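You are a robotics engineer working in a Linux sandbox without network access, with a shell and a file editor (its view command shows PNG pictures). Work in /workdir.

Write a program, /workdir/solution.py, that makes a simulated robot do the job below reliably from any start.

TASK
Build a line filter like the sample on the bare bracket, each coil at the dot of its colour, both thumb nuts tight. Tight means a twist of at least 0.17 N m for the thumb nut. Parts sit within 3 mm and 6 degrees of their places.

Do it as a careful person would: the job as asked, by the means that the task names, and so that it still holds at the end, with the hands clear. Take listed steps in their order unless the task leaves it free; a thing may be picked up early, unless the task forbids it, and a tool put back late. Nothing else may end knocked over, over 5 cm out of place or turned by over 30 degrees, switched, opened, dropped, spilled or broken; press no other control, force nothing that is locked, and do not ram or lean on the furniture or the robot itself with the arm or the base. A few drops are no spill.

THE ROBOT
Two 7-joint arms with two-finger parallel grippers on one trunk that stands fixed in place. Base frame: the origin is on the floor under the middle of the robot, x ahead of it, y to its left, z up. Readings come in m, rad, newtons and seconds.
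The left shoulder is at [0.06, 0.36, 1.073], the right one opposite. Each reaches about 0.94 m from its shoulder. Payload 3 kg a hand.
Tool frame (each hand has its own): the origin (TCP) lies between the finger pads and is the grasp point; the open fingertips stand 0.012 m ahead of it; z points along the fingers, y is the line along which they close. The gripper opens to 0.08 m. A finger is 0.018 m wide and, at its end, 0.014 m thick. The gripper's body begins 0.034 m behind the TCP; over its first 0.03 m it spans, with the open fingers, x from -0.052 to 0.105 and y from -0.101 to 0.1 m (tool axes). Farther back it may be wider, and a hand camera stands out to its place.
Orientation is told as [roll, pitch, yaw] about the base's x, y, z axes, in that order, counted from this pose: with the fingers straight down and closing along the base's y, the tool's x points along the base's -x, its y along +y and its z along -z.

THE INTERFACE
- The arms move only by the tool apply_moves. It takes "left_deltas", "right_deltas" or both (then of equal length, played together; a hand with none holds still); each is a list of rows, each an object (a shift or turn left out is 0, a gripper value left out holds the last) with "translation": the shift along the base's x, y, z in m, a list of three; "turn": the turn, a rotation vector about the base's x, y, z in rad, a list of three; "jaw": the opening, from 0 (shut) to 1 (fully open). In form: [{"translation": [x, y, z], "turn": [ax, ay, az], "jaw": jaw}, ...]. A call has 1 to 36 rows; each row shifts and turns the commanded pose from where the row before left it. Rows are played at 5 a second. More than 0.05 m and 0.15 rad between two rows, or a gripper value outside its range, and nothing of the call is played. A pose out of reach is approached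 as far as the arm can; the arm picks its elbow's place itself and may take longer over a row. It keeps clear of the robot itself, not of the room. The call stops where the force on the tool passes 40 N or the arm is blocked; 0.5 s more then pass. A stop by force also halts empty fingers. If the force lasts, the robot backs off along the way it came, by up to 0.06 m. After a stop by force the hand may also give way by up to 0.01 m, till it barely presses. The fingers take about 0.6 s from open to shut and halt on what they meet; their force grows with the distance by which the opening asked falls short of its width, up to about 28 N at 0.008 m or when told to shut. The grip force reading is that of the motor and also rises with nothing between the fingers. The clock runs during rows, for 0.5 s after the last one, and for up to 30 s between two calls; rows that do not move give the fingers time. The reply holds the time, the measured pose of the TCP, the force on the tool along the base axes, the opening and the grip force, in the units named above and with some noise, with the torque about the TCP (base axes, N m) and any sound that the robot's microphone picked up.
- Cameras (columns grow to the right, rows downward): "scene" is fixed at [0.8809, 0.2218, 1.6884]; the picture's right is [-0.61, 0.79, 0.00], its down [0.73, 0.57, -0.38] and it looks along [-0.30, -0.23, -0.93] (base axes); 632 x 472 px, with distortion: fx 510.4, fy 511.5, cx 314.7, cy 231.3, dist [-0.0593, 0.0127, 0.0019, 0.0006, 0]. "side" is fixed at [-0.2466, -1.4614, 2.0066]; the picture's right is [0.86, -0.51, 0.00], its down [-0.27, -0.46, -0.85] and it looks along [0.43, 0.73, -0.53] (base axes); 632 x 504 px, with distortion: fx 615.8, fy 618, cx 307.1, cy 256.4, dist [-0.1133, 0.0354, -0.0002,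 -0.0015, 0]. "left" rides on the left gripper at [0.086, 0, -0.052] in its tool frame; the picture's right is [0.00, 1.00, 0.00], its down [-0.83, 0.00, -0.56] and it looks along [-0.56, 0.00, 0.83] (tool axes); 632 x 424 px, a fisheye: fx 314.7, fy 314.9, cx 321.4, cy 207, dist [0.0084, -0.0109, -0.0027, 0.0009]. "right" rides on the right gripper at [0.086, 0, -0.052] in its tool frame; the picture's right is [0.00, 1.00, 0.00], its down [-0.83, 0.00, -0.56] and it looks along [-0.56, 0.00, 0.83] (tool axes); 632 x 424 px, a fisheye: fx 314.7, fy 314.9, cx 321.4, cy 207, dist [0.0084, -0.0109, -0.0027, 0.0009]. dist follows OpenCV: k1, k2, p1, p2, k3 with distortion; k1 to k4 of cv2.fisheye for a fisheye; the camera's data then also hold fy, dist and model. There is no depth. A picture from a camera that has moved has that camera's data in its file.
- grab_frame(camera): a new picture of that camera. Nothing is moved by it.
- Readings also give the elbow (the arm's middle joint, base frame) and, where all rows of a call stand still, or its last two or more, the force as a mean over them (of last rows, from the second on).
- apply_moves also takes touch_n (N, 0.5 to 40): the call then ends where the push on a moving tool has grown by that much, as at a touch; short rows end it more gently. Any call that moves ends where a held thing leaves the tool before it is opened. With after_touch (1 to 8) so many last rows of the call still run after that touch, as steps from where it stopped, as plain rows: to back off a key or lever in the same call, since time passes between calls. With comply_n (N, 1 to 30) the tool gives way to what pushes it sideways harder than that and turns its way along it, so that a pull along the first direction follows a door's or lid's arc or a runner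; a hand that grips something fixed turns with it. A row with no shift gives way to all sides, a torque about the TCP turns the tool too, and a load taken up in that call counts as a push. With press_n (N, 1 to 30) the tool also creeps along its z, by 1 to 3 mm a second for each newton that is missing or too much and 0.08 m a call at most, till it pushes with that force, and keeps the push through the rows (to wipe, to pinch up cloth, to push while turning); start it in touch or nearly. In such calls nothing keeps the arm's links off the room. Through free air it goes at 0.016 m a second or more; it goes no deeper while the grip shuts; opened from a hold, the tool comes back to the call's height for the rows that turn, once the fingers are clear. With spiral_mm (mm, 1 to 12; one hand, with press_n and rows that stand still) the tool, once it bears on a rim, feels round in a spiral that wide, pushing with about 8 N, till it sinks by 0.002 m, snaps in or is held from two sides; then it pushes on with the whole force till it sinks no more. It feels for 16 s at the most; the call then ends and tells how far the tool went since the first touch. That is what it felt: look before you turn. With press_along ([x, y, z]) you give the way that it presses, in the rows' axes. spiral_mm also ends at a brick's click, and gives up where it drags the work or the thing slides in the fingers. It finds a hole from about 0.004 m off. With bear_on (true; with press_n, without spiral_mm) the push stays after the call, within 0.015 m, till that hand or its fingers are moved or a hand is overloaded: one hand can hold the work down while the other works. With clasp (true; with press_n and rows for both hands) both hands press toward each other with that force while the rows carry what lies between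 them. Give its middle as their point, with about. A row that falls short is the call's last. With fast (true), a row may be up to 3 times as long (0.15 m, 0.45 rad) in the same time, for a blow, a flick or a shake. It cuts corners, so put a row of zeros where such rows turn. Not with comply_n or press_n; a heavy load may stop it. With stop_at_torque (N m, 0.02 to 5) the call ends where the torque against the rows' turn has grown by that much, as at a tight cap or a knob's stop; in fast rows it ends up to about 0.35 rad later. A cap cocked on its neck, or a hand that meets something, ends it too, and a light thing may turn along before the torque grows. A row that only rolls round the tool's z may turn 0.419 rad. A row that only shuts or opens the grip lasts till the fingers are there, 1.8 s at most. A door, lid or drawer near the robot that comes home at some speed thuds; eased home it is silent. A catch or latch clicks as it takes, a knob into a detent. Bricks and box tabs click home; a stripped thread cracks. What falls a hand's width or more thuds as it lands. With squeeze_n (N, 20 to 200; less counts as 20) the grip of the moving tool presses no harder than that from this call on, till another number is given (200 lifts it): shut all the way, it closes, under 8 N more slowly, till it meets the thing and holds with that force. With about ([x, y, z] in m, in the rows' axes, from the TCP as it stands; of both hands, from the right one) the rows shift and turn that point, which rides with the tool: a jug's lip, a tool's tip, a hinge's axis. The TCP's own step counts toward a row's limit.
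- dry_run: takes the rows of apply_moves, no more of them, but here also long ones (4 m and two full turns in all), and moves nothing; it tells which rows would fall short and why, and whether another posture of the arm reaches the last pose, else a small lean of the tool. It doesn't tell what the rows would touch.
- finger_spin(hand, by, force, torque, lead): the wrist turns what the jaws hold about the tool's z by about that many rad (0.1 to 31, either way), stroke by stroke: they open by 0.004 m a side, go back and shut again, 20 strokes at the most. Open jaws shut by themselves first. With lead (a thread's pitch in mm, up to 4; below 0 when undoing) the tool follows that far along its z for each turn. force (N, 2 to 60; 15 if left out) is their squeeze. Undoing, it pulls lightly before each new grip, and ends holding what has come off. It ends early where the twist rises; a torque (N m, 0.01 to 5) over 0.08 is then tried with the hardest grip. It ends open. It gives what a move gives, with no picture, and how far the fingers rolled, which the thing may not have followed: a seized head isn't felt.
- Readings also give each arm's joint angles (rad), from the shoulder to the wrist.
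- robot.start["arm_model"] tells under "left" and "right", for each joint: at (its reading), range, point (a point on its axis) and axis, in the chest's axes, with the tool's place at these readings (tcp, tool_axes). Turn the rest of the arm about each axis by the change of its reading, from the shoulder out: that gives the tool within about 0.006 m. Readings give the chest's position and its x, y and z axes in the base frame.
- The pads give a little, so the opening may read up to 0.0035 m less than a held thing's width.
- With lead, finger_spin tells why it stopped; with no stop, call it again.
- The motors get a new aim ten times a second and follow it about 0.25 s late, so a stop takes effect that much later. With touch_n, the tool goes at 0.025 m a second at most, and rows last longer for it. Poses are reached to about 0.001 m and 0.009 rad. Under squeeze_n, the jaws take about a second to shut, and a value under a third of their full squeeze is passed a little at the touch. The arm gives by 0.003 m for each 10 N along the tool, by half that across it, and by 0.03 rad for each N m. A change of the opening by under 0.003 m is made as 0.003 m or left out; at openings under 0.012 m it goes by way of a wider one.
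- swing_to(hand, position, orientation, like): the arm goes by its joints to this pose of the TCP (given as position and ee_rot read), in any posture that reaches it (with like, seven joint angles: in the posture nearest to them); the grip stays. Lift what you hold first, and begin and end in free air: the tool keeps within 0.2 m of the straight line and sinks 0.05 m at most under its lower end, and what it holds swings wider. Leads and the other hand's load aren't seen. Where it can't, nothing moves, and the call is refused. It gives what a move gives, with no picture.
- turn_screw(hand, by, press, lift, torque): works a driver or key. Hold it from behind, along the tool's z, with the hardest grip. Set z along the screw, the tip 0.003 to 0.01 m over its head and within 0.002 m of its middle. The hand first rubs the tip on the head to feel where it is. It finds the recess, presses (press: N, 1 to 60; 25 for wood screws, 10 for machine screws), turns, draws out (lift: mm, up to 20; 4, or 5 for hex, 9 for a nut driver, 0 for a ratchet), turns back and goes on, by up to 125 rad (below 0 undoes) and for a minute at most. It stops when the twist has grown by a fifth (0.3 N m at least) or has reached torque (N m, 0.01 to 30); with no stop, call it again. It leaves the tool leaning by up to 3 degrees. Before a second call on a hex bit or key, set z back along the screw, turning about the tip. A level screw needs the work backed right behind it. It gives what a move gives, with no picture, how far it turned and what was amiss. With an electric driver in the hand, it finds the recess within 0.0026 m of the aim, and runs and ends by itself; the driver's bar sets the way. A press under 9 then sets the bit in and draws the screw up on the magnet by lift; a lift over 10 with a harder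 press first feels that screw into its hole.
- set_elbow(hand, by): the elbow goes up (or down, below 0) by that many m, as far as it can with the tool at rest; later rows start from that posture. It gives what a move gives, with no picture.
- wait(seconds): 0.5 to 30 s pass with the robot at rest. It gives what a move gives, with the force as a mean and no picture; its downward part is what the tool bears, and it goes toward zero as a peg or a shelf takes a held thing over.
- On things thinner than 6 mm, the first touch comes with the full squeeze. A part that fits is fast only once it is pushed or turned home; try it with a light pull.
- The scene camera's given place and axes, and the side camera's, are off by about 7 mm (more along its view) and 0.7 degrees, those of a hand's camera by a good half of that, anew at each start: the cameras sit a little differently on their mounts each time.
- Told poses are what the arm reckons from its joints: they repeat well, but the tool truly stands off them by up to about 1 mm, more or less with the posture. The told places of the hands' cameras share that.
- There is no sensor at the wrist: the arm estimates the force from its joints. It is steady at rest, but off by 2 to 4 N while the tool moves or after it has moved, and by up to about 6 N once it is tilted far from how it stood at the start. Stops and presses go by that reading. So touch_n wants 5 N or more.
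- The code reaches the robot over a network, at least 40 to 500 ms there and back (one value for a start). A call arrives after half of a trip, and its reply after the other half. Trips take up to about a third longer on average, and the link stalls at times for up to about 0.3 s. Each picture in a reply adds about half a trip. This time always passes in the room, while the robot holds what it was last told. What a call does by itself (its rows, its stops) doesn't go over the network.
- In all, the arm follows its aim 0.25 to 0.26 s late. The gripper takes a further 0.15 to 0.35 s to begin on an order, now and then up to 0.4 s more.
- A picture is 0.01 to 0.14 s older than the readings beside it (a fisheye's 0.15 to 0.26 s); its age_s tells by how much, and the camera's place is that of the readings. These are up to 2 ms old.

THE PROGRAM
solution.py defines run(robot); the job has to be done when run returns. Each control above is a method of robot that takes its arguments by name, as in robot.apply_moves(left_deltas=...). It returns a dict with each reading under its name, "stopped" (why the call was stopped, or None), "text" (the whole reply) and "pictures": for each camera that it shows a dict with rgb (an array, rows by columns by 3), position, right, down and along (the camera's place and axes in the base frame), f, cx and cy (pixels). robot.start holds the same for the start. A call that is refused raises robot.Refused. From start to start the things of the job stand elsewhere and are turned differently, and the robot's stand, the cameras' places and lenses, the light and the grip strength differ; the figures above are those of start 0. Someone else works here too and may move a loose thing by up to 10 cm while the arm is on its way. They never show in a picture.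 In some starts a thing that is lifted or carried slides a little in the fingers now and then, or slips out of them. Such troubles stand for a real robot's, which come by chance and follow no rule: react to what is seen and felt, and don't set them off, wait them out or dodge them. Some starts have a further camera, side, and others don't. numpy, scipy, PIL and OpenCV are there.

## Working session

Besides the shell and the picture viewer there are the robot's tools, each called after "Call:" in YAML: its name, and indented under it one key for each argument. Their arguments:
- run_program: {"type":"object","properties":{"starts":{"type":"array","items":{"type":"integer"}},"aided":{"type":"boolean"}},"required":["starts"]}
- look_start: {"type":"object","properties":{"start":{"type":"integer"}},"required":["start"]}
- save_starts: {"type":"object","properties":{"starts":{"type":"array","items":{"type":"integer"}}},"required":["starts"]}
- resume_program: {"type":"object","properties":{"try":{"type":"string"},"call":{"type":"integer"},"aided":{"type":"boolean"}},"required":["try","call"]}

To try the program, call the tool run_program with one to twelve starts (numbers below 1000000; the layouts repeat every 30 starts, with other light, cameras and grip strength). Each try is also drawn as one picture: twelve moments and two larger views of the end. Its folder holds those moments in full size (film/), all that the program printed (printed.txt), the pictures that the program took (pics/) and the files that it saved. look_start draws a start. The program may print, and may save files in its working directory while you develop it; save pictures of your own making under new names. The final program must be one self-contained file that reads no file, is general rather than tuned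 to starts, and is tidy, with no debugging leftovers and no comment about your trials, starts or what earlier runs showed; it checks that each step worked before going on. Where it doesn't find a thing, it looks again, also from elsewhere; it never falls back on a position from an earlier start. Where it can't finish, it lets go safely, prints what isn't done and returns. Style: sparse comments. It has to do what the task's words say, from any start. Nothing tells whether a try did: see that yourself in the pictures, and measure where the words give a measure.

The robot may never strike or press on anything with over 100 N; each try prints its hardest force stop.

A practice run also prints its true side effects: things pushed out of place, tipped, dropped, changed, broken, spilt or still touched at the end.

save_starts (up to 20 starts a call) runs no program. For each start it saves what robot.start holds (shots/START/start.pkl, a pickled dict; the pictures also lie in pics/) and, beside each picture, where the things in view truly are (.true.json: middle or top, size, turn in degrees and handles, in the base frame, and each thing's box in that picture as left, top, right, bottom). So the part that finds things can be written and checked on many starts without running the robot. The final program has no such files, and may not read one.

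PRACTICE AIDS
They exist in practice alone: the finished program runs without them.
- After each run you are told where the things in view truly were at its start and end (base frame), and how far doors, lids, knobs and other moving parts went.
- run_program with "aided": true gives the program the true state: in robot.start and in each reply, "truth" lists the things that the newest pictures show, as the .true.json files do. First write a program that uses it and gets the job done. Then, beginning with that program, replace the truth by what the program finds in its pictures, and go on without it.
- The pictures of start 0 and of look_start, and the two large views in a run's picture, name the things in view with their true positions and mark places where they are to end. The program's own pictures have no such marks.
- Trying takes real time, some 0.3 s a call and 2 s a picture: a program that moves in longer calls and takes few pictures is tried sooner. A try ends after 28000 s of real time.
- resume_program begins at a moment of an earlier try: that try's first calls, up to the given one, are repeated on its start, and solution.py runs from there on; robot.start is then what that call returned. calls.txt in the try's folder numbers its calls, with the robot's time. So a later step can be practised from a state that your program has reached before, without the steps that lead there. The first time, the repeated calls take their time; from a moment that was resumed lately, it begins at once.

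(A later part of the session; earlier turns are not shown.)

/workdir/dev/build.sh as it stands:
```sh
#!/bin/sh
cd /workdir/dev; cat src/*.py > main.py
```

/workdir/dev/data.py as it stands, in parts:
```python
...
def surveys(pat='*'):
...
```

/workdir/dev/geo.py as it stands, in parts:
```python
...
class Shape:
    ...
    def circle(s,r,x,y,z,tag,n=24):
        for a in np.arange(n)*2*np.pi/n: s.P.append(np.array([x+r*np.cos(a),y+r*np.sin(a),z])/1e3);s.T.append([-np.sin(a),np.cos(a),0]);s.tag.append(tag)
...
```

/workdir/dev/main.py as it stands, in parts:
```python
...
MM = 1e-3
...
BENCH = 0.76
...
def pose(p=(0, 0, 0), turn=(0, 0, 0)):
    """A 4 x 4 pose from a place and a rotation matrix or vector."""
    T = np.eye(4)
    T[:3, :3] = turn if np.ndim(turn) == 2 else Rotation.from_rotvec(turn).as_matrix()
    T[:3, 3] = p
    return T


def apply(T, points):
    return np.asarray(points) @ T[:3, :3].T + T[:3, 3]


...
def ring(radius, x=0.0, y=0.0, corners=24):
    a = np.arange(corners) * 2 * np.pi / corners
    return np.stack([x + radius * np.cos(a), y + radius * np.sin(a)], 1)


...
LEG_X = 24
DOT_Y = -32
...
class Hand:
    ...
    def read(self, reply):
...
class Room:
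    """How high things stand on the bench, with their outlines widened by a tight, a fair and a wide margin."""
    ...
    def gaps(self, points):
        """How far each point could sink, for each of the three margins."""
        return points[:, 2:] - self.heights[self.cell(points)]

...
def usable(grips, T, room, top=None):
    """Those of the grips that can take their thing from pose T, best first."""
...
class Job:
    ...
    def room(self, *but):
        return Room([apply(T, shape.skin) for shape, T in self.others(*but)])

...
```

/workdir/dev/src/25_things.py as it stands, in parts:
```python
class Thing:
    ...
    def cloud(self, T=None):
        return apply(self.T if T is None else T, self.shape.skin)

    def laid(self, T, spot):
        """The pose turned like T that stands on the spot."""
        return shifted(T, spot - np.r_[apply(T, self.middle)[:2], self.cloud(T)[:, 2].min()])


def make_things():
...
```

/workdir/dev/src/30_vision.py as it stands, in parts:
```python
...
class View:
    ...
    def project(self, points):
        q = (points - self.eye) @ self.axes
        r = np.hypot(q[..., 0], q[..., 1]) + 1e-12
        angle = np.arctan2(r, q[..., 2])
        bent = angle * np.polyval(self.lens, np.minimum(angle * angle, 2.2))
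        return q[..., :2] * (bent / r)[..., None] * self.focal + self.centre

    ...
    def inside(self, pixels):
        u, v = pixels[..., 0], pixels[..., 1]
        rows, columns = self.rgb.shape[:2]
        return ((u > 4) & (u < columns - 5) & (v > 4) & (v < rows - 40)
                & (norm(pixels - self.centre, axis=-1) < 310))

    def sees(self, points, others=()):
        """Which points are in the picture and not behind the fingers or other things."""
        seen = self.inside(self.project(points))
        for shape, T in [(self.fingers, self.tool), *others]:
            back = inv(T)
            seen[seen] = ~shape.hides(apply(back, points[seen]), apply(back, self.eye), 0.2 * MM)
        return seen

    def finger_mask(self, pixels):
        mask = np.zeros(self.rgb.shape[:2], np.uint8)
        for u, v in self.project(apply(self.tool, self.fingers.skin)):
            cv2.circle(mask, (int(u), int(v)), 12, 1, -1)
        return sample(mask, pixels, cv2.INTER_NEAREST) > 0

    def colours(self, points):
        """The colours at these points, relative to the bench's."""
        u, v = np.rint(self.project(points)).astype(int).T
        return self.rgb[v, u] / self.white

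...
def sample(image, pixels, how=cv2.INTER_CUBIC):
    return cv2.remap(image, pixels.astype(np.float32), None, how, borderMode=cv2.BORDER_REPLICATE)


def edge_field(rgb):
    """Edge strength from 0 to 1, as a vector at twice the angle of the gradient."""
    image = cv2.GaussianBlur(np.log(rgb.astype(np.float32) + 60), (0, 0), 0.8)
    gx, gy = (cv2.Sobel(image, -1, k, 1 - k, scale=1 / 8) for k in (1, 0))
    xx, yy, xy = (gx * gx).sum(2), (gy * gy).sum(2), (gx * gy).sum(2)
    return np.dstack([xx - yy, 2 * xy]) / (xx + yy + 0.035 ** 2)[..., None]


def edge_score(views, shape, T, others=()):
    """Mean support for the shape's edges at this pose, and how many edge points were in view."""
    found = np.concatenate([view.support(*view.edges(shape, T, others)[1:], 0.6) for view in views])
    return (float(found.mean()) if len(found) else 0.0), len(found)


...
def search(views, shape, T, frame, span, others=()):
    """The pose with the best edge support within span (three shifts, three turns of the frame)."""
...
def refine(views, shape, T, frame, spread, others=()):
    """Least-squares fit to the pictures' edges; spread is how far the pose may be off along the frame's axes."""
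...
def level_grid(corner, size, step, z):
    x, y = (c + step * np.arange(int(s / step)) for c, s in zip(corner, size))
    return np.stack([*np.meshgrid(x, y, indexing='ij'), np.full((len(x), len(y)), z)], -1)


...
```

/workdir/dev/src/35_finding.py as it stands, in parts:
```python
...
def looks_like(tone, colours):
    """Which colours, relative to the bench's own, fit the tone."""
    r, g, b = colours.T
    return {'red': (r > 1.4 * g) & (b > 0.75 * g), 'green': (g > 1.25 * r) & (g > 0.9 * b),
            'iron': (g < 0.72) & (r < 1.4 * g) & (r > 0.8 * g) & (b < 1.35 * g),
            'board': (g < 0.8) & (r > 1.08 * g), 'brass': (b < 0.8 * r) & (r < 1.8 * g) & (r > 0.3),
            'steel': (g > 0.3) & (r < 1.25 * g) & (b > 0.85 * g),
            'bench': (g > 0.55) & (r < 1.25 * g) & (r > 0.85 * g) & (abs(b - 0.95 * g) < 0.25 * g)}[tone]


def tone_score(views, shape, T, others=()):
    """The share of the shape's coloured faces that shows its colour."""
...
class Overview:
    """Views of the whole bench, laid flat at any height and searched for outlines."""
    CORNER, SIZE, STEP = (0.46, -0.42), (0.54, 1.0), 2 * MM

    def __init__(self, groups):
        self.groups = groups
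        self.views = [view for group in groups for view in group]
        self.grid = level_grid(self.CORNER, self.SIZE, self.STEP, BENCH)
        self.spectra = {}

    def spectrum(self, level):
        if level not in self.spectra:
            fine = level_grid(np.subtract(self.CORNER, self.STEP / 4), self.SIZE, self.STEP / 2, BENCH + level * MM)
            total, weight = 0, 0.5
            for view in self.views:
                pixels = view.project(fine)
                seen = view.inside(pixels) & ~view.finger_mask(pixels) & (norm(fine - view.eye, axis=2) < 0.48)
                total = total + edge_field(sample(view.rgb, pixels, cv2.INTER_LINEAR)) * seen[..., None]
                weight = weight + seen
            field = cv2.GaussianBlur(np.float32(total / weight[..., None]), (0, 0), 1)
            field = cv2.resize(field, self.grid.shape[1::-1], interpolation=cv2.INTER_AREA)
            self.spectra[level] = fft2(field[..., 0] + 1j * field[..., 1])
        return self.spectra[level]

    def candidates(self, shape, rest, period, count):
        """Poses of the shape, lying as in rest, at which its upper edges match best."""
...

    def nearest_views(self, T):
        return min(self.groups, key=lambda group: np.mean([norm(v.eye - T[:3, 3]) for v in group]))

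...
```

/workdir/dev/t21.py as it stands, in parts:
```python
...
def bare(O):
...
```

```bash
cd /workdir/dev
python3 - <<'E'
p='src/35_finding.py';s=open(p).read()
a=s.index("    def nearest_views")
s=s[:a]+'''    def bare(self):
        """Where two views agree on the bench's grain."""
        def blur(image, sigma):
            return cv2.GaussianBlur(np.float32(image), (0, 0), sigma)

        fine = level_grid(self.CORNER, self.SIZE, 1.25 * MM, BENCH)
        match = np.zeros(fine.shape[:2], np.float32)
        for group in self.groups:
            grains = []
            for view in group:
                rgb, seen = view.laid_flat(fine)
                grey = np.log(rgb.mean(2) + 20)
                grain = blur(grey, 0.9) - blur(grey, 4)
                seen &= rgb[..., 1] > view.white[1] / 2
                grains.append(seen * grain / np.sqrt(blur(grain ** 2, 3) + 0.004 ** 2))
            for a, b in itertools.combinations(grains, 2):
                match = np.maximum(match, blur(a * b, 5))
        return cv2.resize(match, self.grid.shape[1::-1], interpolation=cv2.INTER_AREA) > 0.35

    def confirm(self, thing, T, others):
        """Fits the thing near T; returns how well its edges and colours match, and the pose."""
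        views = min(self.groups, key=lambda group: np.mean([norm(view.eye - T[:3, 3]) for view in group]))
        turn = 0.06 * (not thing.spins(T))
        T = search(views, thing.shape, T, thing.frame(T), [3 * MM, 3 * MM, 0, 0, 0, turn], others)
        T = refine(views, thing.shape, T, thing.frame(T), [2 * MM, 2 * MM, 0.3 * MM, 1e-4, 1e-4, 0.03], others)
        score, count = edge_score(views, thing.shape, T, others)
        return score * min(1, count / 60), tone_score(views, thing.shape, T, others), T

    def dot_contrast(self, T, others):
        """How much redder the spot of the dot at +x is than that at -x, on a bracket at T."""
        redness = []
        for x in (LEG_X, -LEG_X):
            points = apply(T, np.c_[ring(3, x, DOT_Y, 8), np.full(8, 14)] * MM)
            r, g, _ = np.vstack([view.colours(points[view.sees(points, others)]) for view in self.views]).T
            redness.append(np.median((r - g) / (r + g + 0.01)) if len(r) else np.nan)
        return np.nan_to_num(redness[0] - redness[1])


'''
s=s.replace("""                pixels = view.project(fine)
                seen = view.inside(pixels) & ~view.finger_mask(pixels) & (norm(fine - view.eye, axis=2) < 0.48)
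                total = total + edge_field(sample(view.rgb, pixels, cv2.INTER_LINEAR)) * seen[..., None]
""","""                rgb, seen = view.laid_flat(fine)
                total = total + edge_field(rgb) * seen[..., None]
""")
s=s.replace("CORNER, SIZE, STEP = (0.46, -0.42), (0.54, 1.0), 2 * MM","CORNER, SIZE, STEP = (0.48, -0.38), (0.54, 1.0), 2 * MM")
s=s.replace("""            'steel': (g > 0.3) & (r < 1.25 * g) & (b > 0.85 * g),
            'bench': (g > 0.55) & (r < 1.25 * g) & (r > 0.85 * g) & (abs(b - 0.95 * g) < 0.25 * g)}[tone]""","""            'steel': (g > 0.3) & (r < 1.25 * g) & (b > 0.85 * g)}[tone]""")
s=s.replace("'green': (g > 1.25 * r) & (g > 0.9 * b)","'green': (g > 1.15 * r) & (g > 0.9 * b)")
open(p,'w').write(s)
p='src/30_vision.py';s=open(p).read()
a=s.index("    def finger_mask");b=s.index("    def colours")
s=s[:a]+'''    def laid_flat(self, grid):
        """The picture as it falls on a grid of points, and which of them it shows well."""
        fingers = np.zeros(self.rgb.shape[:2], np.uint8)
        for u, v in self.project(apply(self.tool, self.fingers.skin)):
            cv2.circle(fingers, (int(u), int(v)), 12, 1, -1)
        pixels = self.project(grid)
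        seen = self.inside(pixels) & (sample(fingers, pixels, cv2.INTER_NEAREST) == 0)
        return sample(self.rgb, pixels, cv2.INTER_LINEAR), seen & (norm(grid - self.eye, axis=2) < 0.48)

'''+s[b:]
open(p,'w').write(s)
p='src/25_things.py';s=open(p).read()
s=s.replace('''    def laid(self''','''    def frame(self, T):
        return pose(apply(T, self.middle))

    def spins(self, T):
        """Whether a turn about the vertical makes no difference."""
        return self.round and abs(T[2, 2]) > 0.9

    def laid(self''')
open(p,'w').write(s)
E
sh build.sh; cat > t15.py <<'E'
from data import *
import time
for k,(run,s,G,L) in enumerate(surveys(sys.argv[1])):
    if k%2!=int(sys.argv[2]):continue
    W=make_things();O=Overview(G);t=time.time();out=[]
    for n,th in W.items():
        oth=[(x.shape,x.T) for x in W.values() if x.T is not None];room=Room([apply(T,sh.skin) for sh,T in oth])
        C=O.candidates(th.shape,np.eye(4),0.01 if th.round else np.pi,30)
        C=[T for T in C if (room.gaps(th.cloud(T))[:,0]<-3*MM).mean()<.35][:6 if th.grips else 2]
        R=[O.confirm(th,T,oth) for T in C];tr=[L.get(n)] if not th.round else [L['first nut'],L['second nut']]
        good=[any(T is not None and norm((T-r[2])[:2,3])<.004 for T in tr) for r in R]
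        f=[r for r,g in zip(R,good) if not g];f=max(f,key=lambda r:r[0]*(.3+r[1])) if f else (0,0)
        g=[(i,r) for i,(r,g) in enumerate(zip(R,good)) if g]
        out.append(n[:3]+' '+','.join(f'{i}:{r[0]:.2f}/{r[1]:.2f}' for i,r in g[:1])+f' x{f[0]:.2f}/{f[1]:.2f}|')
        if g: th.T=g[0][1][2]
    B=W['bracket'].T;oth=[(x.shape,x.T) for x in W.values() if x.T is not None and x.name!='bracket']
    print(run[4:],*out,np.round([O.dot_contrast(B@pose(turn=a*Z),oth) for a in(0,np.pi)],2),round(time.time()-t),flush=True)
E
export OMP_NUM_THREADS=1 OPENBLAS_NUM_THREADS=1; (timeout 560 python3 t15.py '*' 0 > a.txt 2>&1 & timeout 560 python3 t15.py '*' 1 > b.txt 2>&1; wait); cat a.txt b.txt | sed 's/0\././g'
```

```text
start0 sam 0:.66/.82 x.55/.40| bra 0:.72/.81 x.23/.32| red 1:.77/.46 x.76/.00| gre 0:.76/.33 x.39/.00| fir 0:.82/.96 x.34/.79| sec 0:.74/.58 x.34/.79| cor 0:.62/.79 x.30/.43| str 0:.43/1.00 x.27/1.00| yok 0:.65/.98 x.35/.89| [-.74  .01] 19
start13 sam 0:.73/.81 x.47/.40| bra 0:.71/.76 x.22/.32| red 0:.75/.64 x.76/.00| gre 0:.76/.60 x.46/.00| fir 0:.86/.89 x.34/.74| sec 0:.86/.92 x.34/.74| cor 1:.59/.97 x.15/.68| str 0:.60/.99 x.32/1.00| yok 0:.73/.82 x.29/.90| [-.79  .01] 18
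start22 sam 0:.69/.82 x.56/.48| bra 0:.66/.74 x.26/.20| red 0:.73/.34 x.75/.00| gre 0:.75/.54 x.44/.00| fir 0:.83/.90 x.31/.66| sec 0:.81/.90 x.31/.66| cor 0:.68/.74 x.26/.65| str 0:.61/1.00 x.31/.96| yok 0:.71/.81 x.38/.71| [-.76  .  ] 20
start15 sam 0:.73/.80 x.34/.41| bra 0:.64/.79 x.23/.17| red 1:.75/.59 x.73/.00| gre 0:.73/.37 x.48/.00| fir 0:.88/.94 x.38/.69| sec 0:.89/.87 x.38/.69| cor 0:.64/.98 x.27/.78| str 0:.60/1.00 x.27/1.00| yok 0:.79/.94 x.31/.96| [-.01 -.72] 20
start4 sam 0:.76/.80 x.61/.40| bra 0:.69/.77 x.17/.14| red 0:.76/.54 x.77/.00| gre 0:.77/.26 x.50/.00| fir 0:.84/.95 x.34/.79| sec 0:.81/.84 x.34/.79| cor 0:.66/.96 x.18/.69| str 0:.53/1.00 x.27/.99| yok 0:.72/.95 x.36/.84| [-.76  .  ] 20
start15 sam 0:.72/.79 x.34/.41| bra 0:.65/.79 x.22/.17| red 1:.75/.58 x.73/.00| gre 0:.73/.36 x.44/.00| fir 0:.88/.94 x.38/.78| sec 0:.88/.88 x.38/.78| cor 0:.65/.97 x.27/.79| str 0:.59/1.00 x.27/1.00| yok 0:.78/.95 x.32/.95| [-.   -.72] 20
start0 sam 0:.67/.80 x.53/.38| bra 0:.71/.78 x.24/.31| red 1:.77/.45 x.77/.00| gre 0:.77/.37 x.39/.00| fir 0:.75/.62 x.34/.78| sec 0:.82/.96 x.34/.78| cor 0:.63/.77 x.30/.44| str 0:.52/1.00 x.26/.99| yok 0:.68/.95 x.44/.74| [-.71  .01] 19
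start18 sam 0:.69/.78 x.46/.46| bra 0:.61/.82 x.23/.27| red 1:.75/.45 x.76/.00| gre 0:.76/.49 x.28/.00| fir 0:.76/.63 x.41/.55| sec 0:.75/.70 x.41/.55| cor 0:.53/.84 x.27/.28| str 0:.59/1.00 x.32/.94| yok 0:.74/.96 x.51/.23| [-.01 -.73] 17
start10 sam 0:.65/.79 x.52/.49| bra 0:.61/.79 x.20/.19| red 0:.75/.47 x.65/.00| gre 0:.65/.58 x.43/.00| fir 0:.82/.93 x.32/.68| sec 0:.75/.96 x.32/.68| cor 0:.58/.85 x.29/.71| str 0:.56/1.00 x.29/1.00| yok 2:.58/.85 x.45/.91| [ .01 -.83] 22
start2 sam 0:.78/.77 x.46/.38| bra 0:.61/.71 x.18/.16| red 0:.74/.62 x.75/.00| gre 0:.75/.59 x.41/.00| fir 0:.83/.92 x.36/.79| sec 0:.85/.94 x.36/.79| cor 0:.59/.75 x.16/.77| str 0:.60/1.00 x.25/.99| yok 0:.74/.91 x.37/.51| [ .02 -.75] 20
start7 sam 0:.67/.80 x.45/.44| bra 0:.63/.77 x.24/.27| red 0:.73/.34 x.74/.00| gre 0:.74/.40 x.34/.00| fir 0:.88/.94 x.35/.73| sec 0:.79/.76 x.35/.73| cor 0:.61/.98 x.18/.47| str 0:.60/.99 x.29/.97| yok 0:.70/.65 x.37/.97| [ .01 -.78] 18
start2 sam 0:.78/.75 x.46/.38| bra 0:.62/.71 x.18/.17| red 0:.75/.62 x.76/.00| gre 0:.76/.59 x.43/.00| fir 0:.86/.94 x.40/.53| sec 0:.83/.93 x.35/.79| cor 0:.58/.83 x.14/.74| str 0:.60/1.00 x.25/1.00| yok 0:.74/.89 x.36/.50| [ .01 -.74] 19
start1 sam 0:.77/.75 x.44/.42| bra 0:.65/.74 x.23/.21| red 1:.78/.67 x.75/.00| gre 0:.75/.49 x.38/.00| fir 0:.85/.93 x.36/.84| sec 0:.83/.96 x.36/.84| cor 0:.58/.91 x.38/.94| str 0:.62/1.00 x.26/1.00| yok 0:.67/.84 x.32/.96| [-.   -.74] 20
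start29 sam 0:.67/.78 x.45/.38| bra 0:.61/.77 x.24/.24| red 0:.76/.45 x.83/.00| gre 0:.83/.59 x.34/.00| fir 0:.81/.95 x.43/.62| sec 0:.77/.89 x.43/.62| cor 0:.65/.81 x.32/.68| str 0:.46/1.00 x.27/1.00| yok 0:.70/.68 x.27/.97| [ .01 -.7 ] 21
start14 sam 0:.72/.77 x.36/.47| bra 0:.66/.83 x.24/.21| red 0:.75/.62 x.76/.00| gre 0:.76/.66 x.35/.00| fir 0:.88/.94 x.36/.79| sec 0:.86/.98 x.36/.79| cor 0:.62/.90 x.21/.68| str 0:.51/.99 x.36/.76| yok 0:.56/1.00 x.32/.73| [ .   -.77] 19
```

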